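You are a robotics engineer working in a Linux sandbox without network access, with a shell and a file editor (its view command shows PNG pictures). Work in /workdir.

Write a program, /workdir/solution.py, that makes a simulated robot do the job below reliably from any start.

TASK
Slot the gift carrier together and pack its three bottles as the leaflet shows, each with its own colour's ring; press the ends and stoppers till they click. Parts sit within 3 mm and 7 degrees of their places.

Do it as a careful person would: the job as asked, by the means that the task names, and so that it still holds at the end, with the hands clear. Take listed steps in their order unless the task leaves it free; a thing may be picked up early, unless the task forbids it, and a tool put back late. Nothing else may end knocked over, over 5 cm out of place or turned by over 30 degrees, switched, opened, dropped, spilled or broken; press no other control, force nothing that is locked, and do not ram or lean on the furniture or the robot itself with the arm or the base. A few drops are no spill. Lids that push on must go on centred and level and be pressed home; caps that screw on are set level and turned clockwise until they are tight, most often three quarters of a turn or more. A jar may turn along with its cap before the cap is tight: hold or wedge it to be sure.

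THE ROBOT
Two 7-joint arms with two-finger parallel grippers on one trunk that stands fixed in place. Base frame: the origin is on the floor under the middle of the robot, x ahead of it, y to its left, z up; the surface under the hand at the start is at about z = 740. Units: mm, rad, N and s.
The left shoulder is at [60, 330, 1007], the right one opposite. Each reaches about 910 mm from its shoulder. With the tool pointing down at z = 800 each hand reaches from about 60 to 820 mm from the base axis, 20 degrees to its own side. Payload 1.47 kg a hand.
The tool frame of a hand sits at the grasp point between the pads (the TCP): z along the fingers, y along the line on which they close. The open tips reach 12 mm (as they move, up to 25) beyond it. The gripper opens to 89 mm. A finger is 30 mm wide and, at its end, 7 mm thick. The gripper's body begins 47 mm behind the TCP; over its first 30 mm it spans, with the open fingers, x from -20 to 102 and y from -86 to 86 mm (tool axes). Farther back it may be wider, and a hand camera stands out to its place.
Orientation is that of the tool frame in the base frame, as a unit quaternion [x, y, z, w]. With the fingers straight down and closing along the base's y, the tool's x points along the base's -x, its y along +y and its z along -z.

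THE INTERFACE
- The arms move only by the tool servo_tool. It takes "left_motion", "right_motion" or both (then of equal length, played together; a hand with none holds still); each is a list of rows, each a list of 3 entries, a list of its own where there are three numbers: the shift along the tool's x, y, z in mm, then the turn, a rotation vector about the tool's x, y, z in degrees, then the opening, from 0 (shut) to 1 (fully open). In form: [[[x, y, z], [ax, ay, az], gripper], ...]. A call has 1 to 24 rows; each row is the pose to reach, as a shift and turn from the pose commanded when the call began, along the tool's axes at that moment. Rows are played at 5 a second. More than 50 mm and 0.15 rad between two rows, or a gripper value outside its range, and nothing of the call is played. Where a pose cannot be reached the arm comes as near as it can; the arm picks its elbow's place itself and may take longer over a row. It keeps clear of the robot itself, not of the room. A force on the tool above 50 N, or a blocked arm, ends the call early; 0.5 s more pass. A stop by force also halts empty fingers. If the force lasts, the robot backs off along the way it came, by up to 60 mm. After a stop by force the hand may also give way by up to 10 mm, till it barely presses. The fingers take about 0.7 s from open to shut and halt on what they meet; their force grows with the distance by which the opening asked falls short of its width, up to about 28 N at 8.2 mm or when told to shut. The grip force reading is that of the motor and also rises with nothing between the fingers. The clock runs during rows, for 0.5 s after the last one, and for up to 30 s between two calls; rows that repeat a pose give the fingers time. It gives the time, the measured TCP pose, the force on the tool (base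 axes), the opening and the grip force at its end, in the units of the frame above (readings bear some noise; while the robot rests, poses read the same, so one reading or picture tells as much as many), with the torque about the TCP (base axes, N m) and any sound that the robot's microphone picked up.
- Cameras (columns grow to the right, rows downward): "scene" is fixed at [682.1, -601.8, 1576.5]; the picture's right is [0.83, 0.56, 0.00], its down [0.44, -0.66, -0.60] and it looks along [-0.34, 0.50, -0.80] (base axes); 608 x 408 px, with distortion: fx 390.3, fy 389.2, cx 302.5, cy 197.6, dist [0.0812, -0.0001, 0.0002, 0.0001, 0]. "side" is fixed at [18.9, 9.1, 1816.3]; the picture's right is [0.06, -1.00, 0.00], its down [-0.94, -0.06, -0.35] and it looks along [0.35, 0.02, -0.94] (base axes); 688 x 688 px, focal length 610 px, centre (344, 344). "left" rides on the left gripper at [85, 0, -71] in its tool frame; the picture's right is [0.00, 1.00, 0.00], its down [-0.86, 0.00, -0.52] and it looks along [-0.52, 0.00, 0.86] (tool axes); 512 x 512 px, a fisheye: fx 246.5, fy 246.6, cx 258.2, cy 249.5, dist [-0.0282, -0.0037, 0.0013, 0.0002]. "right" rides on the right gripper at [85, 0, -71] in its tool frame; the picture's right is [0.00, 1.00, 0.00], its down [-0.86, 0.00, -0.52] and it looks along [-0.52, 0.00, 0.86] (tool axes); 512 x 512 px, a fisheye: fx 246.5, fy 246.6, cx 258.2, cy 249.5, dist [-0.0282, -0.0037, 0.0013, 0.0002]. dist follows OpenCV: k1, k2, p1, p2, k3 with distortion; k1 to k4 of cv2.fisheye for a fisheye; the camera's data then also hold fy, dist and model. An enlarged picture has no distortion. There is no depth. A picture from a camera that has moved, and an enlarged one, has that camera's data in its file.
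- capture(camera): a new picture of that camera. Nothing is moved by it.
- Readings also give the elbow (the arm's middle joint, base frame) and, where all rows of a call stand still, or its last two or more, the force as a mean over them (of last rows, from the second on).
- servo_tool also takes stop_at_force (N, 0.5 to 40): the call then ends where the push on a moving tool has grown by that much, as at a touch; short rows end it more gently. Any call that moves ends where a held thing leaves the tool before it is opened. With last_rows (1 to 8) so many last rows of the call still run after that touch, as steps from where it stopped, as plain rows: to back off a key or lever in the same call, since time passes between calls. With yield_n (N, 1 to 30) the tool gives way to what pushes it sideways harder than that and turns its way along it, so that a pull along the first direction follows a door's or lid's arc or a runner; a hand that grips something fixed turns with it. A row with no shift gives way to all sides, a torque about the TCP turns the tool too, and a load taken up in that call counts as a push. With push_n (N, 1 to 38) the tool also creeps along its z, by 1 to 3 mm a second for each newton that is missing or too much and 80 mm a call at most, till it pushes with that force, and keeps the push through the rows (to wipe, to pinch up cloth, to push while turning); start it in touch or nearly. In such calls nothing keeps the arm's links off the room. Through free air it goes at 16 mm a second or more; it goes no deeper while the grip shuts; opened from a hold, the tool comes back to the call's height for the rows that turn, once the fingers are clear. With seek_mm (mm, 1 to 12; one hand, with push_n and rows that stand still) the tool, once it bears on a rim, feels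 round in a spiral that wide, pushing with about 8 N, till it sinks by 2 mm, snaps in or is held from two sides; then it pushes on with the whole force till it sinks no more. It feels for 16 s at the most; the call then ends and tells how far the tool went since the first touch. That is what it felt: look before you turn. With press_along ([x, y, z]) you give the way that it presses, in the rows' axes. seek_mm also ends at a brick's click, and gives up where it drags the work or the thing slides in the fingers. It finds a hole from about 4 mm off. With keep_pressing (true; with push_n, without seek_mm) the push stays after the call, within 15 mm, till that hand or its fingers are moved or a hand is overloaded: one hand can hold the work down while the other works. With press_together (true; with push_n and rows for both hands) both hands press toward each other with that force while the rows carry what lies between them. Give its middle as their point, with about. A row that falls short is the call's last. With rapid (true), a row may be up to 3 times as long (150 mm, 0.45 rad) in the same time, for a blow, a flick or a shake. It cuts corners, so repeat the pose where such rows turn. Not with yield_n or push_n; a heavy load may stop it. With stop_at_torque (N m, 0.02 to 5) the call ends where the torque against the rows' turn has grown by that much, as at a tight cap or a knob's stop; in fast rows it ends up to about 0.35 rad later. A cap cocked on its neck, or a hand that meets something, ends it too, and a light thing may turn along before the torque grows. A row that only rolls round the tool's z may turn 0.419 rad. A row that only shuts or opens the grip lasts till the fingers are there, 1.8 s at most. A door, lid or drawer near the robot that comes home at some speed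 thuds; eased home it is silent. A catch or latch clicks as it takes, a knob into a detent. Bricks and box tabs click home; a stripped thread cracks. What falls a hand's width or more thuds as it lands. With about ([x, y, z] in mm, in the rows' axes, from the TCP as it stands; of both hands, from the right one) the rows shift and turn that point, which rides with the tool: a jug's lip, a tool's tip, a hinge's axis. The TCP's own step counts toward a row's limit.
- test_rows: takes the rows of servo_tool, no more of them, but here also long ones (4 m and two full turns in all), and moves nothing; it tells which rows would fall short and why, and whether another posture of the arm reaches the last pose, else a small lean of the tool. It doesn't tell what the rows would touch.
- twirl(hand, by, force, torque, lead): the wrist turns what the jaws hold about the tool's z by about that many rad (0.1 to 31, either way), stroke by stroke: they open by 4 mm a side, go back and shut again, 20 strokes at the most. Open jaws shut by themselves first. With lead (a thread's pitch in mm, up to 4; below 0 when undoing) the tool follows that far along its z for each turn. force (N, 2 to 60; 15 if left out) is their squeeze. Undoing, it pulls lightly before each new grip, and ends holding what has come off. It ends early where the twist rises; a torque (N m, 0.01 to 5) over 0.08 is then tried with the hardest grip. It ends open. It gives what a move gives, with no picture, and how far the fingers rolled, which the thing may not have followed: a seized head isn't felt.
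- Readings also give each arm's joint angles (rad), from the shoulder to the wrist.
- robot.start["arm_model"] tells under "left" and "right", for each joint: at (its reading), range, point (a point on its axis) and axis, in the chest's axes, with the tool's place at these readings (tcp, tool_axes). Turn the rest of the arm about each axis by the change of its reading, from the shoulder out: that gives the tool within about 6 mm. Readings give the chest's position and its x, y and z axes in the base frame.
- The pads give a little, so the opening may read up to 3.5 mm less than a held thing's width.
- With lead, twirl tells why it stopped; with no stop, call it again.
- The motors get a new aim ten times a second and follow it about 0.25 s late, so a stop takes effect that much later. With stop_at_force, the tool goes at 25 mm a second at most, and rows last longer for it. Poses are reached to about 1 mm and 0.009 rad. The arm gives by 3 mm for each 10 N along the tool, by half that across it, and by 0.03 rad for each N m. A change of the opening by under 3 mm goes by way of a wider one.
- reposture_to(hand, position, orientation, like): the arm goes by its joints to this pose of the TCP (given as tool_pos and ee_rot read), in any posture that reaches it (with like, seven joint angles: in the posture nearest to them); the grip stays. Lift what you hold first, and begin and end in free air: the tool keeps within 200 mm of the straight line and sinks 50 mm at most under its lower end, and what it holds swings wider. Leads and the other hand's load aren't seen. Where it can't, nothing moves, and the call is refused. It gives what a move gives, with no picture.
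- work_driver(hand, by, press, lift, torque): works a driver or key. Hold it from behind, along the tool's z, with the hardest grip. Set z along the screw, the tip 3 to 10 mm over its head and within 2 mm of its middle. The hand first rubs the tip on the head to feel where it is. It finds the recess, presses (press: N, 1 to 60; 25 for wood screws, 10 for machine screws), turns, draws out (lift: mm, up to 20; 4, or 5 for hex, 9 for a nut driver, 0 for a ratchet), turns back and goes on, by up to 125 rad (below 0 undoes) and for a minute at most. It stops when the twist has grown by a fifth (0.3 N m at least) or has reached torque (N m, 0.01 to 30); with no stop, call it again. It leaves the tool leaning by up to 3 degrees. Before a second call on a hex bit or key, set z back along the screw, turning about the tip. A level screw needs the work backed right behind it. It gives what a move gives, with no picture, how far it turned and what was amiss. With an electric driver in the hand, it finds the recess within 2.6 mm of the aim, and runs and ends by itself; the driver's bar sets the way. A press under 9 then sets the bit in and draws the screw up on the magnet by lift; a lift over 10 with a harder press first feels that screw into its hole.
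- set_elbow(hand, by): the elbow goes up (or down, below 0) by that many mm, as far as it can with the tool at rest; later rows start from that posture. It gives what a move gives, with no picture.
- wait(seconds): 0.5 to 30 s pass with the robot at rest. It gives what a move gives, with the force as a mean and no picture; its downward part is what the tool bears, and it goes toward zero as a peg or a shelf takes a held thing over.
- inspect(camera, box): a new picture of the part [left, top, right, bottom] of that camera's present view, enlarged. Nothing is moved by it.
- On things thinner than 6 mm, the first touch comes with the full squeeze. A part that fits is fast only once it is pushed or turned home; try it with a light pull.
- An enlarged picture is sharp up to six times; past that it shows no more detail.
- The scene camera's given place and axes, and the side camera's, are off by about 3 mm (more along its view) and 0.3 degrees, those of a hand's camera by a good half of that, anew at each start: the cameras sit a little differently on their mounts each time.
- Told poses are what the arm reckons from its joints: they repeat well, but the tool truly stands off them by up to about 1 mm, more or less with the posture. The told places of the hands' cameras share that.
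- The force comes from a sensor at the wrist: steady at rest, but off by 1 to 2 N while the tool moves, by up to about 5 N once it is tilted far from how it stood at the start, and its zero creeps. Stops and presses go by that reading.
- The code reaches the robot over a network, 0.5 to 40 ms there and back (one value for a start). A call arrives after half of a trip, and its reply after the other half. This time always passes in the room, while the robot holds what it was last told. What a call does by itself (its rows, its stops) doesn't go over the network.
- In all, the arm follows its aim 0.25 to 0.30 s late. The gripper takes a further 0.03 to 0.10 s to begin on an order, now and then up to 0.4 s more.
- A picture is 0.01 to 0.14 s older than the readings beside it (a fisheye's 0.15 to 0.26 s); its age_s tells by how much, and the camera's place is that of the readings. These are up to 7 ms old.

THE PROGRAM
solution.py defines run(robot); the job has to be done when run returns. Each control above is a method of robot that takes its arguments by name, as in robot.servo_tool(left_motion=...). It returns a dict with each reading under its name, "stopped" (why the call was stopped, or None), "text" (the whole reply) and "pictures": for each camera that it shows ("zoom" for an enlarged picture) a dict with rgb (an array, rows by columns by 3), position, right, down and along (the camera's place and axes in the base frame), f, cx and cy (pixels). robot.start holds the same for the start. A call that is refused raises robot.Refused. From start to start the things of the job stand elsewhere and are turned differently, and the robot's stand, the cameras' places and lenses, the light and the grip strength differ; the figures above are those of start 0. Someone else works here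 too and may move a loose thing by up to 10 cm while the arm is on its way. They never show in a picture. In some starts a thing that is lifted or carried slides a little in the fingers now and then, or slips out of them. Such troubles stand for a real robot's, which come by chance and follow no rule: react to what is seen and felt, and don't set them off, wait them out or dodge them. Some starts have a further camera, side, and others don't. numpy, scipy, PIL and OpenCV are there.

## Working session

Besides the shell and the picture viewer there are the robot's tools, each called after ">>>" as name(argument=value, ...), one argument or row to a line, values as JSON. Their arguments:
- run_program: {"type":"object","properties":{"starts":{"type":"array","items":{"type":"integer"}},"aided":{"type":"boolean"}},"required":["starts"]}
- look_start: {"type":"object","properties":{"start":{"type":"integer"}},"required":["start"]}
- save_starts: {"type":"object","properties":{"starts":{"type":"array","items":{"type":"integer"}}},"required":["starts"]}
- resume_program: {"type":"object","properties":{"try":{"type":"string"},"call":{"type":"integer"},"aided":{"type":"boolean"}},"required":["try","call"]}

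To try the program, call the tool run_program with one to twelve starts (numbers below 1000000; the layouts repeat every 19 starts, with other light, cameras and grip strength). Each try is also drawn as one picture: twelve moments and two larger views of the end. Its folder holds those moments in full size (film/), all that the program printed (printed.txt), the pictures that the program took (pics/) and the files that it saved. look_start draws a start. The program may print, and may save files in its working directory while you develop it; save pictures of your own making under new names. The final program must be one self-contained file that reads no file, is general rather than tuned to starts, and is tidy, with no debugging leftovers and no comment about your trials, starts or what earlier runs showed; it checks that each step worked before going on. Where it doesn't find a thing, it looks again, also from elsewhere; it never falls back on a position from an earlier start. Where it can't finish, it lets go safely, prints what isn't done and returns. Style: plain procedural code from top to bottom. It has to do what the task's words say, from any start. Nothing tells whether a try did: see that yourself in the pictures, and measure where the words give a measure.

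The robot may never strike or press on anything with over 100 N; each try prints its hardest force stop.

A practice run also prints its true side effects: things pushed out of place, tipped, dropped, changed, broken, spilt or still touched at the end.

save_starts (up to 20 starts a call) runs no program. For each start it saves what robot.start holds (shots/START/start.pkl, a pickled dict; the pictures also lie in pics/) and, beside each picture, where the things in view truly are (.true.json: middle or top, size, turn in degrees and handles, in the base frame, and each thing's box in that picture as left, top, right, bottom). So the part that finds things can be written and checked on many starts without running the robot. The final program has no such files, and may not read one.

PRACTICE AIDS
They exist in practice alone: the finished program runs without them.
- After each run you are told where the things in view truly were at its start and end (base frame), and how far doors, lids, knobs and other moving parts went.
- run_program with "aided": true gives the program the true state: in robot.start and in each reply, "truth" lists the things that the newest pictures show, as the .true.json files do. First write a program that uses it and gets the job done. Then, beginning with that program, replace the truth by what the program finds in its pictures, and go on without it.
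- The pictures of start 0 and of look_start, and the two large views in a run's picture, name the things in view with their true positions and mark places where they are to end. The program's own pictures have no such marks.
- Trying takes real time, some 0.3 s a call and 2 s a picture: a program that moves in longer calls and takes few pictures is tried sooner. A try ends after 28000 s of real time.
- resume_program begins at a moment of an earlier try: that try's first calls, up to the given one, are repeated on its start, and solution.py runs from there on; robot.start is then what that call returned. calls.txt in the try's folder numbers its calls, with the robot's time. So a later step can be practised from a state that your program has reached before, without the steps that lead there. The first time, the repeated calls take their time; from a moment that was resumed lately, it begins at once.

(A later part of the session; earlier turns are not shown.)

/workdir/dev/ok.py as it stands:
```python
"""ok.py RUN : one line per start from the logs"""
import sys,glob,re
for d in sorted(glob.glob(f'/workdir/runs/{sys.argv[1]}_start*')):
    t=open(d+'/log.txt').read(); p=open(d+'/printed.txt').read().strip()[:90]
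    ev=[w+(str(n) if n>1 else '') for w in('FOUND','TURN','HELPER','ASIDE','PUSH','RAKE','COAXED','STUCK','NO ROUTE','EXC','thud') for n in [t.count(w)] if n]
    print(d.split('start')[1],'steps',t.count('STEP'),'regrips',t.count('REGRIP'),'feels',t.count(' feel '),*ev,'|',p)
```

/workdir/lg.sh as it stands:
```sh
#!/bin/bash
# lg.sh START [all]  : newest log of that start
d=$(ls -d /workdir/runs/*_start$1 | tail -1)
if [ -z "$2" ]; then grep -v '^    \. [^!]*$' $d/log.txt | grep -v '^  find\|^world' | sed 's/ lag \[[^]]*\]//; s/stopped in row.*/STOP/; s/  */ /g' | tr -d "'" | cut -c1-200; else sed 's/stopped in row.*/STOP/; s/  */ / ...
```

>>> run_program(
  starts=[147,140,141,142,145,146,150,151,152,153,154,155],
  aided=true,
)

```text
start 147: the program ran to its end; ended at 769 s after 441 calls; force stops 0; side effects: none; picture: runs/038_start147/film.png
truly, at the start (base frame, mm): carrier floor middle [533.0, 41.0, 748.0], turned 6.0 degrees; carrier side middle [414.0, 260.0, 771.0], turned -87.0 degrees; carrier divider middle [612.0, 274.0, 772.0], turned -87.0 degrees; handle peg middle [808.0, 203.0, 757.0], turned 16.0 degrees; carrier side middle [459.0, 262.0, 771.0], turned -87.0 degrees; carrier divider middle [614.0, 228.0, 772.0], turned -87.0 degrees; handle peg middle [443.0, -62.0, 757.0], turned -29.0 degrees; handle bar middle [514.0, 265.0, 762.0], turned -87.0 degrees; red gift bottle middle [630.0, -335.0, 821.0], turned -90.0 degrees; red neck ring middle [497.0, -513.0, 746.0], turned -134.0 degrees; yellow gift bottle middle [536.0, -103.0, 815.0], turned -43.0 degrees; yellow neck ring middle [412.0, -140.0, 746.0], turned -86.0 degrees; blue gift bottle middle [599.0, -254.0, 821.0], turned -32.0 degrees;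 blue neck ring middle [383.0, -65.0, 746.0], turned -150.0 degrees; carrier end middle [607.0, 370.0, 853.0], turned -87.0 degrees; carrier end middle [610.0, 322.0, 853.0], turned -87.0 degrees
truly, at the end (base frame, mm): carrier floor middle [534.0, 42.0, 748.0], turned 6.0 degrees; carrier side middle [537.0, 11.0, 789.0], turned 6.0 degrees; carrier divider middle [565.0, 45.0, 800.0], turned -174.0 degrees; handle peg middle [428.0, 30.0, 943.0], turned -103.0 degrees; carrier side middle [531.0, 73.0, 789.0], turned 6.0 degrees; carrier divider middle [503.0, 38.0, 800.0], turned -174.0 degrees; handle peg middle [640.0, 52.0, 943.0], turned -80.0 degrees; handle bar middle [534.0, 42.0, 938.0], turned 6.0 degrees; red gift bottle middle [596.0, 47.0, 831.0], turned -84.0 degrees; red neck ring middle [595.0, 48.0, 870.0], turned -53.0 degrees; yellow gift bottle middle [535.0, 43.0, 831.0], turned -52.0 degrees; yellow neck ring middle [536.0, 42.0, 870.0], turned -129.0 degrees; blue gift bottle middle [472.0, 36.0, 831.0], turned 139.0 degrees; blue neck ring middle [472.0, 36.0, 870.0], turned -159.0 degrees; carrier end middle [628.0, 51.0, 852.0], turned -174.0 degrees; carrier end middle [440.0, 32.0, 852.0], turned -174.0 degrees

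start 140: the program ran to its end; ended at 530 s after 223 calls; force stops 0; side effects: none; picture: runs/038_start140/film.png
truly, at the start (base frame, mm): carrier floor middle [627.0, 15.0, 748.0], turned -90.0 degrees; carrier side middle [472.0, 317.0, 771.0], turned -97.0 degrees; carrier divider middle [669.0, 296.0, 772.0], turned -97.0 degrees; handle peg middle [601.0, -127.0, 757.0], turned -133.0 degrees; carrier side middle [517.0, 311.0, 771.0], turned -97.0 degrees; carrier divider middle [663.0, 250.0, 772.0], turned -97.0 degrees; handle peg middle [718.0, 5.0, 757.0], turned -23.0 degrees; handle bar middle [608.0, 77.0, 762.0], turned -3.0 degrees; red gift bottle middle [518.0, -14.0, 815.0], turned 116.0 degrees; red neck ring middle [566.0, -462.0, 746.0], turned -105.0 degrees; yellow gift bottle middle [680.0, -365.0, 821.0], turned -90.0 degrees; yellow neck ring middle [728.0, -444.0, 746.0], turned 179.0 degrees; blue gift bottle middle [664.0, -245.0, 821.0], turned 42.0 degrees; blue neck ring middle [467.0, -108.0, 746.0], turned 121.0 degrees; carrier end middle [681.0, 391.0, 853.0], turned -97.0 degrees; carrier end middle [675.0, 343.0, 853.0], turned -97.0 degrees
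truly, at the end (base frame, mm): carrier floor middle [570.0, 16.0, 748.0], turned -90.0 degrees; carrier side middle [601.0, 15.0, 789.0], turned 90.0 degrees; carrier divider middle [571.0, 47.0, 800.0], turned -90.0 degrees; handle peg middle [601.0, -127.0, 757.0], turned -133.0 degrees; carrier side middle [539.0, 16.0, 789.0], turned 90.0 degrees; carrier divider middle [637.0, 131.0, 761.0], turned -119.0 degrees; handle peg middle [718.0, 5.0, 757.0], turned -23.0 degrees; handle bar middle [576.0, 488.0, 746.0], turned -2.0 degrees; red gift bottle middle [577.0, -260.0, 821.0], turned 91.0 degrees; red neck ring middle [566.0, -462.0, 746.0], turned -105.0 degrees; yellow gift bottle middle [680.0, -365.0, 821.0], turned -90.0 degrees; yellow neck ring middle [728.0, -444.0, 746.0], turned 179.0 degrees; blue gift bottle middle [664.0, -245.0, 821.0], turned 42.0 degrees; blue neck ring middle [467.0, -108.0, 746.0], turned 121.0 degrees; carrier end middle [570.0, -79.0, 852.0], turned -91.0 degrees; carrier end middle [570.0, 110.0, 852.0], turned -90.0 degrees
Not done: divider, red bottle, blue bottle, yellow bottle, red ring, yellow ring, blue ring, stopper, stopper, stopper, bar, peg, peg

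start 141: the program ran to its end; ended at 842 s after 484 calls; force stops 0; side effects: none; picture: runs/038_start141/film.png
truly, at the start (base frame, mm): carrier floor middle [537.0, 32.0, 748.0], turned -173.0 degrees; carrier side middle [378.0, 318.0, 771.0], turned -93.0 degrees; carrier divider middle [576.0, 311.0, 772.0], turned -93.0 degrees; handle peg middle [491.0, 295.0, 763.0], turned 47.0 degrees; carrier side middle [423.0, 315.0, 771.0], turned -93.0 degrees; carrier divider middle [573.0, 265.0, 772.0], turned -93.0 degrees; handle peg middle [591.0, 124.0, 757.0], turned 113.0 degrees; handle bar middle [334.0, 369.0, 748.0], turned -92.0 degrees; red gift bottle middle [716.0, -341.0, 815.0], turned 32.0 degrees; red neck ring middle [465.0, -431.0, 746.0], turned -97.0 degrees; yellow gift bottle middle [600.0, -313.0, 821.0], turned -113.0 degrees; yellow neck ring middle [566.0, -229.0, 752.0], turned -19.0 degrees; blue gift bottle middle [580.0, -155.0, 821.0], turned -90.0 degrees; blue neck ring middle [436.0, -225.0, 752.0], turned -130.0 degrees; carrier end middle [581.0, 407.0, 853.0], turned -93.0 degrees; carrier end middle [578.0, 359.0, 853.0], turned -93.0 degrees
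truly, at the end (base frame, mm): carrier floor middle [537.0, 33.0, 748.0], turned -173.0 degrees; carrier side middle [541.0, 2.0, 789.0], turned -173.0 degrees; carrier divider middle [568.0, 37.0, 800.0], turned -172.0 degrees; handle peg middle [643.0, 47.0, 943.0], turned 87.0 degrees; carrier side middle [533.0, 63.0, 789.0], turned -173.0 degrees; carrier divider middle [506.0, 28.0, 800.0], turned -172.0 degrees; handle peg middle [432.0, 19.0, 943.0], turned -143.0 degrees; handle bar middle [538.0, 33.0, 938.0], turned 8.0 degrees; red gift bottle middle [599.0, 41.0, 831.0], turned 40.0 degrees; red neck ring middle [598.0, 41.0, 870.0], turned -31.0 degrees; yellow gift bottle middle [538.0, 33.0, 831.0], turned -90.0 degrees; yellow neck ring middle [537.0, 31.0, 870.0], turned 3.0 degrees; blue gift bottle middle [476.0, 25.0, 831.0], turned 68.0 degrees; blue neck ring middle [475.0, 25.0, 870.0], turned -138.0 degrees; carrier end middle [443.0, 21.0, 852.0], turned -172.0 degrees; carrier end middle [631.0, 45.0, 852.0], turned -173.0 degrees

start 142: the program ran to its end; ended at 788 s after 466 calls; force stops 0; side effects: none; picture: runs/038_start142/film.png
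truly, at the start (base frame, mm): carrier floor middle [392.0, -123.0, 748.0], turned -175.0 degrees; carrier side middle [327.0, 245.0, 771.0], turned -90.0 degrees; carrier divider middle [525.0, 249.0, 772.0], turned -90.0 degrees; handle peg middle [564.0, -44.0, 757.0], turned 159.0 degrees; carrier side middle [372.0, 245.0, 771.0], turned -90.0 degrees; carrier divider middle [525.0, 203.0, 772.0], turned -90.0 degrees; handle peg middle [569.0, -6.0, 757.0], turned -91.0 degrees; handle bar middle [580.0, 413.0, 746.0], turned -21.0 degrees; red gift bottle middle [530.0, -335.0, 821.0], turned -90.0 degrees; red neck ring middle [426.0, -491.0, 746.0], turned 144.0 degrees; yellow gift bottle middle [530.0, -415.0, 821.0], turned -90.0 degrees; yellow neck ring middle [461.0, -359.0, 752.0], turned 77.0 degrees; blue gift bottle middle [530.0, -255.0, 821.0], turned -90.0 degrees; blue neck ring middle [658.0, -351.0, 746.0], turned -101.0 degrees; carrier end middle [525.0, 345.0, 853.0], turned -90.0 degrees; carrier end middle [525.0, 297.0, 853.0], turned -90.0 degrees
truly, at the end (base frame, mm): carrier floor middle [393.0, -122.0, 748.0], turned -175.0 degrees; carrier side middle [396.0, -153.0, 789.0], turned 4.0 degrees; carrier divider middle [424.0, -119.0, 800.0], turned -176.0 degrees; handle peg middle [499.0, -113.0, 943.0], turned 66.0 degrees; carrier side middle [391.0, -91.0, 789.0], turned 5.0 degrees; carrier divider middle [362.0, -124.0, 800.0], turned -175.0 degrees; handle peg middle [286.0, -130.0, 943.0], turned 1.0 degrees; handle bar middle [392.0, -122.0, 938.0], turned -175.0 degrees; red gift bottle middle [456.0, -117.0, 831.0], turned -37.0 degrees; red neck ring middle [455.0, -117.0, 870.0], turned -123.0 degrees;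 yellow gift bottle middle [393.0, -121.0, 831.0], turned -55.0 degrees; yellow neck ring middle [393.0, -122.0, 870.0], turned 49.0 degrees; blue gift bottle middle [332.0, -126.0, 831.0], turned -169.0 degrees; blue neck ring middle [330.0, -127.0, 870.0], turned 47.0 degrees; carrier end middle [487.0, -115.0, 852.0], turned -175.0 degrees; carrier end middle [299.0, -130.0, 852.0], turned -175.0 degrees

start 145: the program ran to its end; ended at 702 s after 365 calls; force stops 2, the hardest at 86 N; side effects: none; picture: runs/038_start145/film.png
truly, at the start (base frame, mm): carrier floor middle [410.0, -111.0, 748.0], turned 139.0 degrees; carrier side middle [375.0, 191.0, 771.0], turned -83.0 degrees; carrier divider middle [571.0, 220.0, 772.0], turned -83.0 degrees; handle peg middle [520.0, 135.0, 763.0], turned -52.0 degrees; carrier side middle [420.0, 197.0, 771.0], turned -83.0 degrees; carrier divider middle [577.0, 175.0, 772.0], turned -83.0 degrees; handle peg middle [490.0, 105.0, 763.0], turned -81.0 degrees; handle bar middle [423.0, -4.0, 746.0], turned 166.0 degrees; red gift bottle middle [580.0, -385.0, 821.0], turned -90.0 degrees; red neck ring middle [425.0, -587.0, 746.0], turned 118.0 degrees; yellow gift bottle middle [580.0, -465.0, 821.0], turned -90.0 degrees; yellow neck ring middle [757.0, -473.0, 746.0], turned -32.0 degrees; blue gift bottle middle [580.0, -305.0, 821.0], turned -90.0 degrees; blue neck ring middle [508.0, -367.0, 752.0], turned 90.0 degrees; carrier end middle [559.0, 315.0, 853.0], turned -83.0 degrees; carrier end middle [565.0, 268.0, 853.0], turned -83.0 degrees
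truly, at the end (base frame, mm): carrier floor middle [442.0, -78.0, 748.0], turned 166.0 degrees; carrier side middle [361.0, 202.0, 771.0], turned -76.0 degrees; carrier divider middle [552.0, 255.0, 772.0], turned -76.0 degrees; handle peg middle [511.0, 164.0, 763.0], turned -45.0 degrees; carrier side middle [404.0, 213.0, 771.0], turned -76.0 degrees; carrier divider middle [563.0, 210.0, 772.0], turned -76.0 degrees; handle peg middle [485.0, 131.0, 763.0], turned -74.0 degrees; handle bar middle [635.0, -60.0, 746.0], turned 94.0 degrees; red gift bottle middle [580.0, -385.0, 821.0], turned -90.0 degrees; red neck ring middle [425.0, -587.0, 746.0], turned 118.0 degrees; yellow gift bottle middle [580.0, -465.0, 821.0], turned -90.0 degrees; yellow neck ring middle [757.0, -473.0, 746.0], turned -32.0 degrees; blue gift bottle middle [580.0, -305.0, 821.0], turned -90.0 degrees; blue neck ring middle [508.0, -367.0, 752.0], turned 90.0 degrees; carrier end middle [350.0, -55.0, 852.0], turned 166.0 degrees; carrier end middle [533.0, -101.0, 852.0], turned 166.0 degrees
Not done: side, side, divider, divider, red bottle, blue bottle, yellow bottle, red ring, yellow ring, blue ring, stopper, stopper, stopper, bar, peg, peg

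start 146: the program ran to its end; ended at 882 s after 548 calls; force stops 0; side effects: none; picture: runs/038_start146/film.png
truly, at the start (base frame, mm): carrier floor middle [384.0, 53.0, 748.0], turned 33.0 degrees; carrier side middle [327.0, 295.0, 771.0], turned -90.0 degrees; carrier divider middle [525.0, 299.0, 772.0], turned -90.0 degrees; handle peg middle [624.0, 364.0, 757.0], turned -21.0 degrees; carrier side middle [372.0, 295.0, 771.0], turned -90.0 degrees; carrier divider middle [525.0, 253.0, 772.0], turned -90.0 degrees; handle peg middle [422.0, 340.0, 763.0], turned 22.0 degrees; handle bar middle [448.0, 438.0, 746.0], turned -179.0 degrees; red gift bottle middle [435.0, -99.0, 815.0], turned -66.0 degrees; red neck ring middle [667.0, -362.0, 746.0], turned 53.0 degrees; yellow gift bottle middle [569.0, -493.0, 815.0], turned 37.0 degrees; yellow neck ring middle [572.0, -19.0, 746.0], turned 54.0 degrees; blue gift bottle middle [530.0, -205.0, 821.0], turned -90.0 degrees; blue neck ring middle [475.0, -306.0, 752.0], turned -173.0 degrees; carrier end middle [525.0, 395.0, 853.0], turned -90.0 degrees; carrier end middle [525.0, 347.0, 853.0], turned -90.0 degrees
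truly, at the end (base frame, mm): carrier floor middle [384.0, 54.0, 748.0], turned 33.0 degrees; carrier side middle [401.0, 28.0, 789.0], turned 33.0 degrees; carrier divider middle [410.0, 71.0, 800.0], turned -147.0 degrees; handle peg middle [294.0, -4.0, 943.0], turned -151.0 degrees; carrier side middle [367.0, 80.0, 789.0], turned 33.0 degrees; carrier divider middle [358.0, 37.0, 800.0], turned -147.0 degrees; handle peg middle [473.0, 111.0, 943.0], turned 60.0 degrees; handle bar middle [383.0, 54.0, 938.0], turned -147.0 degrees; red gift bottle middle [436.0, 88.0, 831.0], turned -110.0 degrees; red neck ring middle [435.0, 87.0, 870.0], turned 83.0 degrees; yellow gift bottle middle [385.0, 55.0, 831.0], turned 100.0 degrees; yellow neck ring middle [384.0, 56.0, 870.0], turned 104.0 degrees; blue gift bottle middle [333.0, 21.0, 831.0], turned 2.0 degrees; blue neck ring middle [333.0, 19.0, 870.0], turned -137.0 degrees; carrier end middle [463.0, 105.0, 852.0], turned -147.0 degrees; carrier end middle [304.0, 3.0, 852.0], turned -147.0 degrees

start 150: the program ran to its end; ended at 851 s after 486 calls; force stops 0; side effects: none; picture: runs/038_start150/film.png
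truly, at the start (base frame, mm): carrier floor middle [565.0, 8.0, 748.0], turned 5.0 degrees; carrier side middle [427.0, 345.0, 771.0], turned -90.0 degrees; carrier divider middle [625.0, 349.0, 772.0], turned -90.0 degrees; handle peg middle [671.0, 141.0, 757.0], turned -51.0 degrees; carrier side middle [472.0, 345.0, 771.0], turned -90.0 degrees; carrier divider middle [625.0, 303.0, 772.0], turned -90.0 degrees; handle peg middle [699.0, 99.0, 757.0], turned 115.0 degrees; handle bar middle [527.0, 488.0, 746.0], turned -180.0 degrees; red gift bottle middle [537.0, -258.0, 821.0], turned 13.0 degrees; red neck ring middle [422.0, -416.0, 746.0], turned 69.0 degrees; yellow gift bottle middle [630.0, -315.0, 821.0], turned -90.0 degrees; yellow neck ring middle [519.0, -167.0, 752.0], turned -123.0 degrees; blue gift bottle middle [575.0, 139.0, 815.0], turned -5.0 degrees; blue neck ring middle [555.0, -336.0, 752.0], turned 165.0 degrees; carrier end middle [625.0, 445.0, 853.0], turned -90.0 degrees; carrier end middle [625.0, 397.0, 853.0], turned -90.0 degrees
truly, at the end (base frame, mm): carrier floor middle [565.0, 9.0, 748.0], turned 5.0 degrees; carrier side middle [562.0, 40.0, 789.0], turned 5.0 degrees; carrier divider middle [596.0, 12.0, 800.0], turned -175.0 degrees; handle peg middle [672.0, 19.0, 943.0], turned -16.0 degrees; carrier side middle [568.0, -22.0, 789.0], turned -175.0 degrees; carrier divider middle [535.0, 6.0, 800.0], turned -175.0 degrees; handle peg middle [459.0, -1.0, 943.0], turned -65.0 degrees; handle bar middle [566.0, 9.0, 938.0], turned -175.0 degrees; red gift bottle middle [628.0, 15.0, 831.0], turned -27.0 degrees; red neck ring middle [627.0, 13.0, 870.0], turned 146.0 degrees; yellow gift bottle middle [566.0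, 9.0, 831.0], turned -70.0 degrees; yellow neck ring middle [566.0, 9.0, 870.0], turned -90.0 degrees; blue gift bottle middle [503.0, 4.0, 831.0], turned -165.0 degrees; blue neck ring middle [502.0, 3.0, 870.0], turned -101.0 degrees; carrier end middle [471.0, 0.0, 852.0], turned -175.0 degrees; carrier end middle [659.0, 18.0, 852.0], turned -175.0 degrees

start 151: the program ran to its end; ended at 868 s after 481 calls; force stops 0; side effects: none; picture: runs/038_start151/film.png
truly, at the start (base frame, mm): carrier floor middle [538.0, 82.0, 748.0], turned -83.0 degrees; carrier side middle [479.0, 405.0, 771.0], turned -93.0 degrees; carrier divider middle [677.0, 399.0, 772.0], turned -93.0 degrees; handle peg middle [427.0, 112.0, 757.0], turned -61.0 degrees; carrier side middle [524.0, 403.0, 771.0], turned -93.0 degrees; carrier divider middle [675.0, 353.0, 772.0], turned -93.0 degrees; handle peg middle [698.0, 191.0, 757.0], turned 103.0 degrees; handle bar middle [561.0, 105.0, 762.0], turned -90.0 degrees; red gift bottle middle [680.0, -185.0, 821.0], turned -90.0 degrees; red neck ring middle [799.0, -207.0, 746.0], turned 64.0 degrees; yellow gift bottle middle [680.0, -265.0, 821.0], turned -90.0 degrees; yellow neck ring middle [588.0, -391.0, 746.0], turned -173.0 degrees; blue gift bottle middle [680.0, -105.0, 821.0], turned -90.0 degrees; blue neck ring middle [650.0, -26.0, 746.0], turned 116.0 degrees; carrier end middle [682.0, 495.0, 853.0], turned -93.0 degrees; carrier end middle [680.0, 447.0, 853.0], turned -93.0 degrees
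truly, at the end (base frame, mm): carrier floor middle [538.0, 80.0, 748.0], turned -83.0 degrees; carrier side middle [569.0, 83.0, 789.0], turned 97.0 degrees; carrier divider middle [535.0, 111.0, 800.0], turned -83.0 degrees; handle peg middle [526.0, 185.0, 943.0], turned 78.0 degrees; carrier side middle [507.0, 76.0, 789.0], turned 97.0 degrees; carrier divider middle [542.0, 49.0, 800.0], turned -83.0 degrees; handle peg middle [550.0, -27.0, 943.0], turned 31.0 degrees; handle bar middle [538.0, 79.0, 938.0], turned -83.0 degrees; red gift bottle middle [531.0, 142.0, 831.0], turned -8.0 degrees; red neck ring middle [531.0, 141.0, 870.0], turned 163.0 degrees; yellow gift bottle middle [538.0, 81.0, 831.0], turned -8.0 degrees; yellow neck ring middle [538.0, 80.0, 870.0], turned -165.0 degrees; blue gift bottle middle [546.0, 18.0, 831.0], turned -173.0 degrees; blue neck ring middle [547.0, 19.0, 870.0], turned -44.0 degrees; carrier end middle [549.0, -14.0, 852.0], turned -83.0 degrees; carrier end middle [527.0, 174.0, 852.0], turned -83.0 degrees

start 152: the program ran to its end; ended at 987 s after 560 calls; force stops 0; side effects: none; picture: runs/038_start152/film.png
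truly, at the start (base frame, mm): carrier floor middle [338.0, 83.0, 748.0], turned -81.0 degrees; carrier side middle [279.0, 368.0, 771.0], turned -92.0 degrees; carrier divider middle [477.0, 366.0, 772.0], turned -92.0 degrees; handle peg middle [528.0, 80.0, 757.0], turned 109.0 degrees; carrier side middle [324.0, 366.0, 771.0], turned -92.0 degrees; carrier divider middle [476.0, 320.0, 772.0], turned -92.0 degrees; handle peg middle [230.0, 145.0, 757.0], turned 160.0 degrees; handle bar middle [365.0, 64.0, 762.0], turned 56.0 degrees; red gift bottle middle [383.0, -297.0, 821.0], turned -130.0 degrees; red neck ring middle [381.0, -430.0, 746.0], turned -171.0 degrees; yellow gift bottle middle [480.0, -315.0, 821.0], turned -90.0 degrees; yellow neck ring middle [385.0, -155.0, 752.0], turned -90.0 degrees; blue gift bottle middle [480.0, -155.0, 821.0], turned -90.0 degrees; blue neck ring middle [602.0, -311.0, 746.0], turned 39.0 degrees; carrier end middle [480.0, 462.0, 853.0], turned -92.0 degrees; carrier end middle [479.0, 414.0, 853.0], turned -92.0 degrees
truly, at the end (base frame, mm): carrier floor middle [338.0, 83.0, 748.0], turned -81.0 degrees; carrier side middle [369.0, 88.0, 789.0], turned -81.0 degrees; carrier divider middle [344.0, 53.0, 800.0], turned -81.0 degrees; handle peg middle [321.0, 189.0, 943.0], turned -157.0 degrees; carrier side middle [308.0, 78.0, 789.0], turned 99.0 degrees; carrier divider middle [334.0, 114.0, 800.0], turned -81.0 degrees; handle peg middle [355.0, -21.0, 943.0], turned -126.0 degrees; handle bar middle [338.0, 84.0, 938.0], turned -81.0 degrees; red gift bottle middle [330.0, 144.0, 831.0], turned -106.0 degrees; red neck ring middle [330.0, 143.0, 870.0], turned 19.0 degrees; yellow gift bottle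 middle [339.0, 84.0, 831.0], turned -11.0 degrees; yellow neck ring middle [339.0, 82.0, 870.0], turned -111.0 degrees; blue gift bottle middle [349.0, 22.0, 831.0], turned -117.0 degrees; blue neck ring middle [349.0, 21.0, 870.0], turned 164.0 degrees; carrier end middle [353.0, -10.0, 852.0], turned -81.0 degrees; carrier end middle [323.0, 176.0, 852.0], turned -80.0 degrees

start 153: the program ran to its end; ended at 447 s after 197 calls; force stops 0; side effects: none; picture: runs/038_start153/film.png
truly, at the start (base frame, mm): carrier floor middle [548.0, 107.0, 748.0], turned -86.0 degrees; carrier side middle [427.0, 395.0, 771.0], turned -90.0 degrees; carrier divider middle [625.0, 399.0, 772.0], turned -90.0 degrees; handle peg middle [381.0, 391.0, 757.0], turned -132.0 degrees; carrier side middle [472.0, 395.0, 771.0], turned -90.0 degrees; carrier divider middle [625.0, 353.0, 772.0], turned -90.0 degrees; handle peg middle [747.0, 342.0, 757.0], turned 79.0 degrees; handle bar middle [504.0, 174.0, 762.0], turned -18.0 degrees; red gift bottle middle [669.0, 0.0, 815.0], turned -24.0 degrees; red neck ring middle [528.0, -182.0, 752.0], turned -149.0 degrees; yellow gift bottle middle [624.0, -233.0, 821.0], turned 68.0 degrees; yellow neck ring middle [507.0, -84.0, 752.0], turned -179.0 degrees; blue gift bottle middle [613.0, -114.0, 821.0], turned -180.0 degrees; blue neck ring middle [597.0, -386.0, 746.0], turned -40.0 degrees; carrier end middle [625.0, 495.0, 853.0], turned -90.0 degrees; carrier end middle [625.0, 447.0, 853.0], turned -90.0 degrees
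truly, at the end (base frame, mm): carrier floor middle [548.0, 109.0, 748.0], turned -86.0 degrees; carrier side middle [579.0, 111.0, 789.0], turned 94.0 degrees; carrier divider middle [546.0, 140.0, 800.0], turned -86.0 degrees; handle peg middle [381.0, 391.0, 757.0], turned -132.0 degrees; carrier side middle [517.0, 107.0, 789.0], turned 94.0 degrees; carrier divider middle [597.0, 250.0, 750.0], turned -90.0 degrees; handle peg middle [747.0, 342.0, 757.0], turned 79.0 degrees; handle bar middle [477.0, -397.0, 746.0], turned -24.0 degrees; red gift bottle middle [669.0, 0.0, 815.0], turned -24.0 degrees; red neck ring middle [528.0, -182.0, 752.0], turned -149.0 degrees; yellow gift bottle middle [624.0, -233.0, 821.0], turned 68.0 degrees; yellow neck ring middle [507.0, -84.0, 752.0], turned -179.0 degrees; blue gift bottle middle [613.0, -114.0, 821.0], turned -180.0 degrees; blue neck ring middle [597.0, -386.0, 746.0], turned -40.0 degrees; carrier end middle [554.0, 14.0, 852.0], turned -86.0 degrees; carrier end middle [542.0, 203.0, 852.0], turned -86.0 degrees
Not done: divider, red bottle, blue bottle, yellow bottle, red ring, yellow ring, blue ring, stopper, stopper, stopper, bar, peg, peg

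start 154: the program ran to its end; ended at 799 s after 463 calls; force stops 0; side effects: none; picture: runs/038_start154/film.png
truly, at the start (base frame, mm): carrier floor middle [530.0, 31.0, 748.0], turned -89.0 degrees; carrier side middle [427.0, 295.0, 771.0], turned -90.0 degrees; carrier divider middle [625.0, 299.0, 772.0], turned -90.0 degrees; handle peg middle [363.0, 325.0, 757.0], turned 59.0 degrees; carrier side middle [472.0, 295.0, 771.0], turned -90.0 degrees; carrier divider middle [625.0, 253.0, 772.0], turned -90.0 degrees; handle peg middle [374.0, 236.0, 757.0], turned -75.0 degrees; handle bar middle [431.0, 19.0, 746.0], turned 78.0 degrees; red gift bottle middle [757.0, -314.0, 815.0], turned -55.0 degrees; red neck ring middle [493.0, -376.0, 752.0], turned 29.0 degrees; yellow gift bottle middle [625.0, -286.0, 821.0], turned -32.0 degrees; yellow neck ring middle [646.0, -376.0, 752.0], turned -131.0 degrees; blue gift bottle middle [639.0, 49.0, 815.0], turned 71.0 degrees; blue neck ring middle [619.0, -200.0, 752.0], turned -80.0 degrees; carrier end middle [625.0, 395.0, 853.0], turned -90.0 degrees; carrier end middle [625.0, 347.0, 853.0], turned -90.0 degrees
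truly, at the end (base frame, mm): carrier floor middle [530.0, 31.0, 748.0], turned -89.0 degrees; carrier side middle [561.0, 31.0, 789.0], turned 91.0 degrees; carrier divider middle [530.0, 62.0, 800.0], turned 91.0 degrees; handle peg middle [531.0, -76.0, 943.0], turned -25.0 degrees; carrier side middle [499.0, 30.0, 789.0], turned -89.0 degrees; carrier divider middle [531.0, 0.0, 800.0], turned -89.0 degrees; handle peg middle [528.0, 137.0, 943.0], turned 4.0 degrees; handle bar middle [530.0, 30.0, 938.0], turned 91.0 degrees; red gift bottle middle [529.0, 93.0, 831.0], turned 36.0 degrees; red neck ring middle [529.0, 92.0, 870.0], turned -180.0 degrees; yellow gift bottle middle [531.0, 33.0, 831.0], turned 44.0 degrees; yellow neck ring middle [531.0, 32.0, 870.0], turned -82.0 degrees; blue gift bottle middle [531.0, -32.0, 831.0], turned 11.0 degrees; blue neck ring middle [533.0, -31.0, 870.0], turned -75.0 degrees; carrier end middle [531.0, -64.0, 852.0], turned -89.0 degrees; carrier end middle [528.0, 125.0, 852.0], turned -89.0 degrees

start 155: the program ran to its end; ended at 878 s after 451 calls; force stops 0; side effects: none; picture: runs/038_start155/film.png
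truly, at the start (base frame, mm): carrier floor middle [590.0, 76.0, 748.0], turned -92.0 degrees; carrier side middle [480.0, 369.0, 771.0], turned -92.0 degrees; carrier divider middle [678.0, 368.0, 772.0], turned -92.0 degrees; handle peg middle [484.0, 164.0, 757.0], turned -7.0 degrees; carrier side middle [525.0, 368.0, 771.0], turned -92.0 degrees; carrier divider middle [677.0, 322.0, 772.0], turned -92.0 degrees; handle peg middle [869.0, 332.0, 757.0], turned -171.0 degrees; handle bar middle [575.0, 164.0, 762.0], turned -100.0 degrees; red gift bottle middle [808.0, -212.0, 815.0], turned 94.0 degrees; red neck ring middle [500.0, -278.0, 752.0], turned -53.0 degrees; yellow gift bottle middle [706.0, 4.0, 815.0], turned -21.0 degrees; yellow neck ring middle [725.0, 168.0, 746.0], turned 27.0 degrees; blue gift bottle middle [696.0, 82.0, 815.0], turned -89.0 degrees; blue neck ring middle [595.0, -209.0, 752.0], turned -84.0 degrees; carrier end middle [680.0, 464.0, 853.0], turned -92.0 degrees; carrier end middle [679.0, 416.0, 853.0], turned -92.0 degrees
truly, at the end (base frame, mm): carrier floor middle [590.0, 76.0, 748.0], turned -92.0 degrees; carrier side middle [621.0, 75.0, 789.0], turned -92.0 degrees; carrier divider middle [590.0, 45.0, 800.0], turned -92.0 degrees; handle peg middle [484.0, 164.0, 757.0], turned -7.0 degrees; carrier side middle [559.0, 77.0, 789.0], turned 88.0 degrees; carrier divider middle [591.0, 107.0, 800.0], turned -92.0 degrees; handle peg middle [869.0, 332.0, 757.0], turned -171.0 degrees; handle bar middle [563.0, -414.0, 746.0], turned -176.0 degrees; red gift bottle middle [593.0, 138.0, 831.0], turned 168.0 degrees; red neck ring middle [591.0, 137.0, 870.0], turned -53.0 degrees; yellow gift bottle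 middle [591.0, 75.0, 831.0], turned -68.0 degrees; yellow neck ring middle [725.0, 168.0, 746.0], turned 27.0 degrees; blue gift bottle middle [589.0, 13.0, 831.0], turned -166.0 degrees; blue neck ring middle [595.0, -209.0, 752.0], turned -84.0 degrees; carrier end middle [587.0, -18.0, 852.0], turned -92.0 degrees; carrier end middle [593.0, 170.0, 852.0], turned -92.0 degrees
Not done: yellow ring, blue ring, stopper, stopper, stopper, bar, peg, peg
```

```bash
cd /workdir; python3 dev/ok.py 038; ./lg.sh 145 | grep -n "" | sed -n 1,90p | cut -c1-210
```

```text
140 steps 6 regrips 0 feels 6 FOUND2 ASIDE2 PUSH COAXED NO ROUTE thud2 | Not done: divider, red bottle, blue bottle, yellow bottle, red ring, yellow ring, blue rin
141 steps 18 regrips 2 feels 20 HELPER ASIDE | 
142 steps 19 regrips 2 feels 21 | 
145 steps 7 regrips 0 feels 24 FOUND7 ASIDE3 | Not done: side, side, divider, divider, red bottle, blue bottle, yellow bottle, red ring, 
146 steps 18 regrips 2 feels 38 ASIDE PUSH | 
147 steps 18 regrips 2 feels 19 | 
150 steps 19 regrips 2 feels 24 FOUND ASIDE PUSH | 
151 steps 18 regrips 2 feels 22 ASIDE | 
152 steps 22 regrips 2 feels 25 FOUND2 ASIDE COAXED3 | 
153 steps 6 regrips 0 feels 6 FOUND ASIDE thud | Not done: divider, red bottle, blue bottle, yellow bottle, red ring, yellow ring, blue rin
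154 steps 18 regrips 2 feels 23 | 
155 steps 11 regrips 0 feels 11 FOUND13 ASIDE | Not done: yellow ring, blue ring, stopper, stopper, stopper, bar, peg, peg
1: elbow left 25 [-120.9, 349.9, 1242.9]
2:table [ 300. 985. -710. 530.] {left: array([4.79, 4.97, 5.13], dtype=float32), right: array([4.84, 5.02, 5.2 ], dtype=float32)}
3: elbow right 53 [-101.9, -285.9, 1253.0]
4: mount right [-0.07 0.84 -0.88 0.06 -0.21 -0.1 ] (409.1,-110.2,740.0,139.2) [1060, 832, 1060, 832, 1060, 832]
5: elbow right 29 [-58.9, -346.0, 1278.9]
6: elbow left 40 [177.9, 244.1, 1266.0]
7: mount left [-0.54 -1.39 3.1 -0.13 -0.07 -0.03] (409.8,-110.8,740.1,139.0) [1060, 832, 1059, 832, 1060, 832]
8:STEP light end [94.5 0. ] left tilt 0 at [ 0. 0. 174.] turn 0 open 17.0 drop 0.0 cost 7.9 456
9: see v22 end 1 met 0.96 share 0.95 (559.1,315.8,745.7,7.0) [ 0.4 -0.4 -0.1 0. 0. -0.1] err [ 0.3 0.5 -0.3]
10: see v23 end 1 met 0.98 share 0.96 (559.0,315.9,745.6,7.1) [-0.1 0.1 -0. 0. 0. 0.1] err [ 0.3 0.6 -0.4]
11:LIFTED end err [ 1.2 0.8 15.2] 28.1
12: see v25 floor 1 met 0.70 share 0.73 (410.4,-110.6,739.9,138.9) [-0.8 -0.5 -0.1 0. 0. -0.2] err [ 0.4 0.4 -0.1]
13: see v26 floor 1 met 0.79 share 0.74 (410.3,-111.1,739.9,139.0) [-0.2 0.4 -0. -0. 0. 0.1] err [ 0.3 -0.1 -0.1]
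14: held v26 end [0.98 0.96 0.94 0.92 0.93] [ 0.1 0.2 -0.1 -0.5 0.3 0.1] err [-1.2 -1.2 16. ] tilt 1
15: . 186 l n6 force=4.0 [339.4 -47.8 966.8] F [ 0. -0.1 -0.7] w 9.2 g 28.3 ! STOP
16: feel [0. 0.] [ -0.58 0.61 -11.56]
17: . 191 l n5 force=4.0 [336.6 -49.1 965.9] F [-0.8 0. 0.5] w 8.7 g 28.3 ! STOP
18: feel [ 0. -0.25] [ 0.75 0.9 -10.67]
19: see v27 floor 1 met 0.67 share 0.73 (410.2,-111.2,739.9,138.9) [-0.1 0.2 -0.1 0. 0. -0.1] err [ 0.2 -0.2 -0.1]
20: held v27 end [0.99 0.95 0.94 0.91 0.92] [-0.2 -0. -0.1 0.3 -0.2 -0. ] err [-1.4 -1.3 10.5] tilt 1
21: . 199 l n5 force=4.0 [336.8 -47.7 965.6] F [-0.8 0.4 0.8] w 8.7 g 27.7 ! STOP
22: feel [0. 0.] [ 0.08 1.24 -10.53]
23: . 204 l n6 force=4.0 [336. -48.2 965.6] F [-0.5 0.5 0.8] w 8.7 g 27.9 ! STOP
24: feel [0. 0.] [ 0.45 0.76 -10.53]
25: see v28 floor 1 met 0.68 share 0.72 (410.3,-111.1,739.9,139.0) [ 0. -0.2 -0.1 0. 0. 0.1] err [ 0.3 -0.1 -0.1]
26: held v28 end [1. 0.97 0.95 0.91 0.93] [ 0. 0. -0.1 0.1 0.1 -0. ] err [-0.5 -1.2 10.1]
27: . 212 l n6 force=4.0 [335.2 -49.8 965.3] F [-0.3 -0.2 1.3] w 8.7 g 27.8 ! STOP
28: feel [0. 0.] [ 0.42 0.94 -10.3 ]
29: . 218 l n6 force=4.0 [334.2 -46.4 964.5] F [-0.4 -0.6 -0.1] w 8.7 g 27.9 ! STOP
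30: feel [ 0. -0.25] [ 0.33 -2.87 -9.48]
31: see v29 floor 1 met 0.69 share 0.76 (410.0,-111.4,739.9,139.0) [ 0.1 0.4 -0.1 0. -0. 0.1] err [-0. -0.4 -0.1]
32: held v29 end [1. 0.97 0.96 0.89 0.94] [ 0. 0. 0. 0. 0.1 -0. ] err [-1.4 -0.9 9.8] tilt 1
33: . 225 l n6 force=4.0 [341.2 -50.7 965. ] F [-1.1 0.4 0.9] w 8.7 g 28.1 ! STOP
34: feel [0. 0.] [ 0.35 -1.12 -9.98]
35: . 227 l n2 [340.1 -48.3 955.8] F [-1.2 -0.1 -1.5] w 8.7 g 28.0 ! heard: snap
36: . 231 l n5 force=4.0 [339.5 -49.4 954.9] F [-1.1 0. -0.3] w 8.7 g 27.6 ! STOP
37: feel [0. 0.25] [0.52 0.66 0.16]
38: . 234 l n5 force=4.0 [339.5 -48.5 954.7] F [-1.1 -0.2 0.3] w 9.2 g 27.9 ! STOP
39: feel [ 0. -0.25] [0. 0.43 0.36]
40: . 237 l n6 force=4.0 [339.1 -48.7 955. ] F [-1. 0.3 0.4] w 9.2 g 28.0 ! STOP
41: feel [ 0. -0.25] [ 0.25 -0.1 0.06]
42: . 244 l n6 force=4.0 [338.5 -48.3 954.6] F [-0.7 0.2 0.7] w 8.7 g 28.4 ! STOP
43: feel [-0.25 -0.5 ] [-0.38 -0.48 0.46]
44: . 252 l n6 [ 561.3 310. 1157.7] F [-0.2 -0.2 -0.7] w 8.7 g 28.0 ! stops so far: 1, the hardest at 50 N STOP
45: . 254 l n5 [ 559.8 315.3 1179. ] F [-0.6 -0.2 -2.5] w 8.7 g 27.4 ! stops so far: 1, the hardest at 50 N
46: . 255 l n10 [ 566.1 317.1 1131.5] F [-0.2 0. 0.2] w 8.7 g 27.4 ! stops so far: 2, the hardest at 86 N STOP
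47: . 261 l n24 [ 517.4 81.8 1112.9] F [-0.5 -0.4 -2.4] w 8.7 g 27.9 ! stops so far: 2, the hardest at 86 N
48: . 263 l n7 [ 490.4 31.7 1112.6] F [-0.4 -0.1 -2.4] w 8.7 g 28.1 ! stops so far: 2, the hardest at 86 N
49: . 265 l n8 [490.9 31.9 971.8] F [-0.5 -0.2 -2.6] w 8.7 g 27.7 ! stops so far: 2, the hardest at 86 N
50: held v30 end [0.7 0.68 0.63 0.69 0.76] [ 6.6 0.1 -3.1 -0.1 -2.7 0. ] err [ 5.7 0.1 -28.1] tilt 4
51: . 267 l n4 [497.2 31. 948.6] F [-0.7 -0.3 -2.5] w 8.7 g 27.6 ! stops so far: 2, the hardest at 86 N
52: . 268 l n2 [497.2 29.4 948.5] F [-0.9 -0.1 -2.7] w 8.7 g 27.8 ! stops so far: 2, the hardest at 86 N
53: . 269 l n2 [497.2 29.5 948.5] F [-0.8 -0.1 -2.6] w 8.7 g 28.3 ! stops so far: 2, the hardest at 86 N
54: . 270 l n6 force=4.0 [497.6 29.6 940.5] F [-0.9 -0.1 -2.6] w 8.7 g 27.7 ! stops so far: 2, the hardest at 86 N
55: feel [0. 0.] [-0.39 0.09 6.22]
56: . 273 l n9 force=2.5 [497.6 29.9 933.2] F [-0.5 -0.1 -2.5] w 8.7 g 28.0 ! stops so far: 2, the hardest at 86 N
57: . 274 l n4 [497.7 30. 931.9] F [-0.7 -0.1 0.4] w 16.3 g 0.2 ! stops so far: 2, the hardest at 86 N
58: . 276 l n5 [497.1 30. 990. ] F [-0.5 -0.7 -0.1] w 16.3 g 0.4 ! stops so far: 2, the hardest at 86 N
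59: see v31 end 1 met 0.44 share 0.89 (490.9,29.2,739.8,171.8) [-0.1 2.3 -0.2 -0.1 -0. -1.5] err [ 1.9 -2. -17.2] tilt 2
60: . 282 l n24 [ 526.7 84.3 1093.2] F [-0.5 -0.3 0.3] w 88.3 g 0.1 ! stops so far: 2, the hardest at 86 N
61: . 283 l n5 [ 531.2 91.7 1105.2] F [-0.5 -0.1 0.3] w 88.3 g 0.1 ! stops so far: 2, the hardest at 86 N
62: . 286 l n11 [ 339.7 314.7 1129.3] F [-0.6 -0.1 0.3] w 88.3 g 0.0 ! stops so far: 2, the hardest at 86 N
63: . 290 r n15 [ 439.4 -27.9 1104.4] F [-0.1 -0.1 -0.3] w 88.8 g 0.0 ! stops so far: 2, the hardest at 86 N
64: see v33 divider 1 met 0.08 share 0.04 (575.5,175.0,745.7,7.1) [-1.3 0.2 -0. 0. -0. -0.3] err [ 12.5 -35. -0.3]
65: see v33 stopper 1 met 0.56 share 0.45 (584.3,-79.6,740.6) [-0. 0.1 -0. -0. -0. -0. ] 
66: see v33 peg 1 met 0.10 share 0.00 (490.2,102.8,746.3) [ 0.7 -2.8 -0.4 0. 0. 0. ] err [ 5.2 -28.2 -0.2]
67: see v33 peg 1 met 0.04 share 0.00 (521.6,136.0,746.3) [ 2.5 0.3 0. -0. 0. -0. ] err [ 10.6 -28. -0.2]
68: see v33 bar 1 met 0.58 share 0.97 (422.1,-3.6,739.9,165.8,L0.6) [ 0.5 0.4 -0.5 0. 0.1 -0.1] err [-0.9 0.4 -0.1]
69:FOUND peg [(484.4,130.6,745.1)err [-0.6 -0.4 -1.4], (509.9,164.8,745.0)err [-1.1 0.8 -1.5]] truth [([511.0, 164.0, 763.0], -45.0, 0), ([485.0, 131.0, 763.0], -74.0, 0)]
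70:FOUND end [(489.5,34.7,759.6,-6.1,L4.1)err [-0.1 0.1 0.3] tilt 4] truth [([488.0, 27.0, 866.0], 83.0, 4), ([539.0, 302.0, 853.0], -76.0, 0)]
71:FOUND divider [(561.9,210.8,746.0,14.4)err [-1.1 0.8 0. ]] truth [([552.0, 255.0, 772.0], -76.0, 0), ([563.0, 210.0, 772.0], -76.0, 0)]
72: . 308 r n4 [ 404.1 -21.3 1104.7] F [ 0.5 -0.1 0.4] w 88.8 g 0.1 ! stops so far: 2, the hardest at 86 N
73: . 310 r n8 [ 403.5 -201.1 1104.1] F [ 0.3 0.1 -0.1] w 88.8 g 0.0 ! stops so far: 2, the hardest at 86 N
74: CARRIER [0.04 0.65 0.17 0.16 0.07 0.14 0.19] (478.7,-58.2,741.0,83.7)
75:ASIDE bar (422.1,-3.6,739.9,165.8,L0.6) [634.69 -59.58 740. ] right tilt 0 at [45. 0. 2.] turn 0 open 32.0 drop 0.0 cost 5.5
76: . 318 r n24 [378.7 7.4 943.9] F [-0.2 -0.5 -0.1] w 31.5 g 0.1 ! stops so far: 2, the hardest at 86 N
77: . 319 r n2 [378.5 7.4 943.9] F [ 0. -0.5 -0.5] w 31.5 g 0.1 ! stops so far: 2, the hardest at 86 N
78: see v36 bar 1 met 0.85 share 0.80 (422.7,-3.4,739.7,165.8,L0.6) [-0.5 -0.3 -0.3 0. 0. 0. ] err [-0.3 0.5 -0.3]
79: . 321 r n9 [378.5 7.4 792.7] F [-0.5 0. -0.2] w 31.5 g 0.1 ! stops so far: 2, the hardest at 86 N
80: see v37 bar 1 met 0.87 share 0.80 (422.7,-3.3,739.5,165.8,L0.5) [ 0.1 -0.1 -0.2 -0. 0. -0. ] err [-0.3 0.7 -0.5]
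81: . 323 r n5 force=7 [378.8 7.9 766.3] F [-0.5 -0.1 0.4] w 31.5 g 0.1 ! stops so far: 2, the hardest at 86 N
82: . 325 r n4 [378.9 8. 766.3] F [-0.3 -0.2 0.2] w 16.1 g 28.0 ! stops so far: 2, the hardest at 86 N
83: . 327 r n7 force=20 [378.6 7.7 795. ] F [-0.6 -0.1 -2.4] w 16.1 g 27.9 ! stops so far: 2, the hardest at 86 N
84: . 332 r n21 [631.7 -13.7 941.7] F [-0.7 -0.2 -0.2] w 16.1 g 27.9 ! stops so far: 2, the hardest at 86 N
85: . 334 r n8 [631.4 -14.2 801.2] F [-0.4 -0.1 -0.2] w 16.1 g 27.6 ! stops so far: 2, the hardest at 86 N
86: held v39 bar [0.87 0.93 0.83 0.92 0.93] [-0.3 -0.1 0.4 0. 3.3 -0. ] err [-0.4 1.1 -0.4] tilt 3
87: . 335 r n3 [631.7 -13. 781.5] F [-0.6 0.1 -0.4] w 16.1 g 28.3 ! stops so far: 2, the hardest at 86 N
88: . 337 r n5 force=4.0 [631.4 -13. 772.9] F [-0.4 -0.7 -0.4] w 16.1 g 28.4 ! stops so far: 2, the hardest at 86 N
89: feel [0. 0.] [0.68 0.36 5.28]
90: . 339 r n10 force=2.5 [631.5 -12.9 767. ] F [-0.9 -0.2 0.4] w 16.1 g 28.0 ! stops so far: 2, the hardest at 86 N STOP
```

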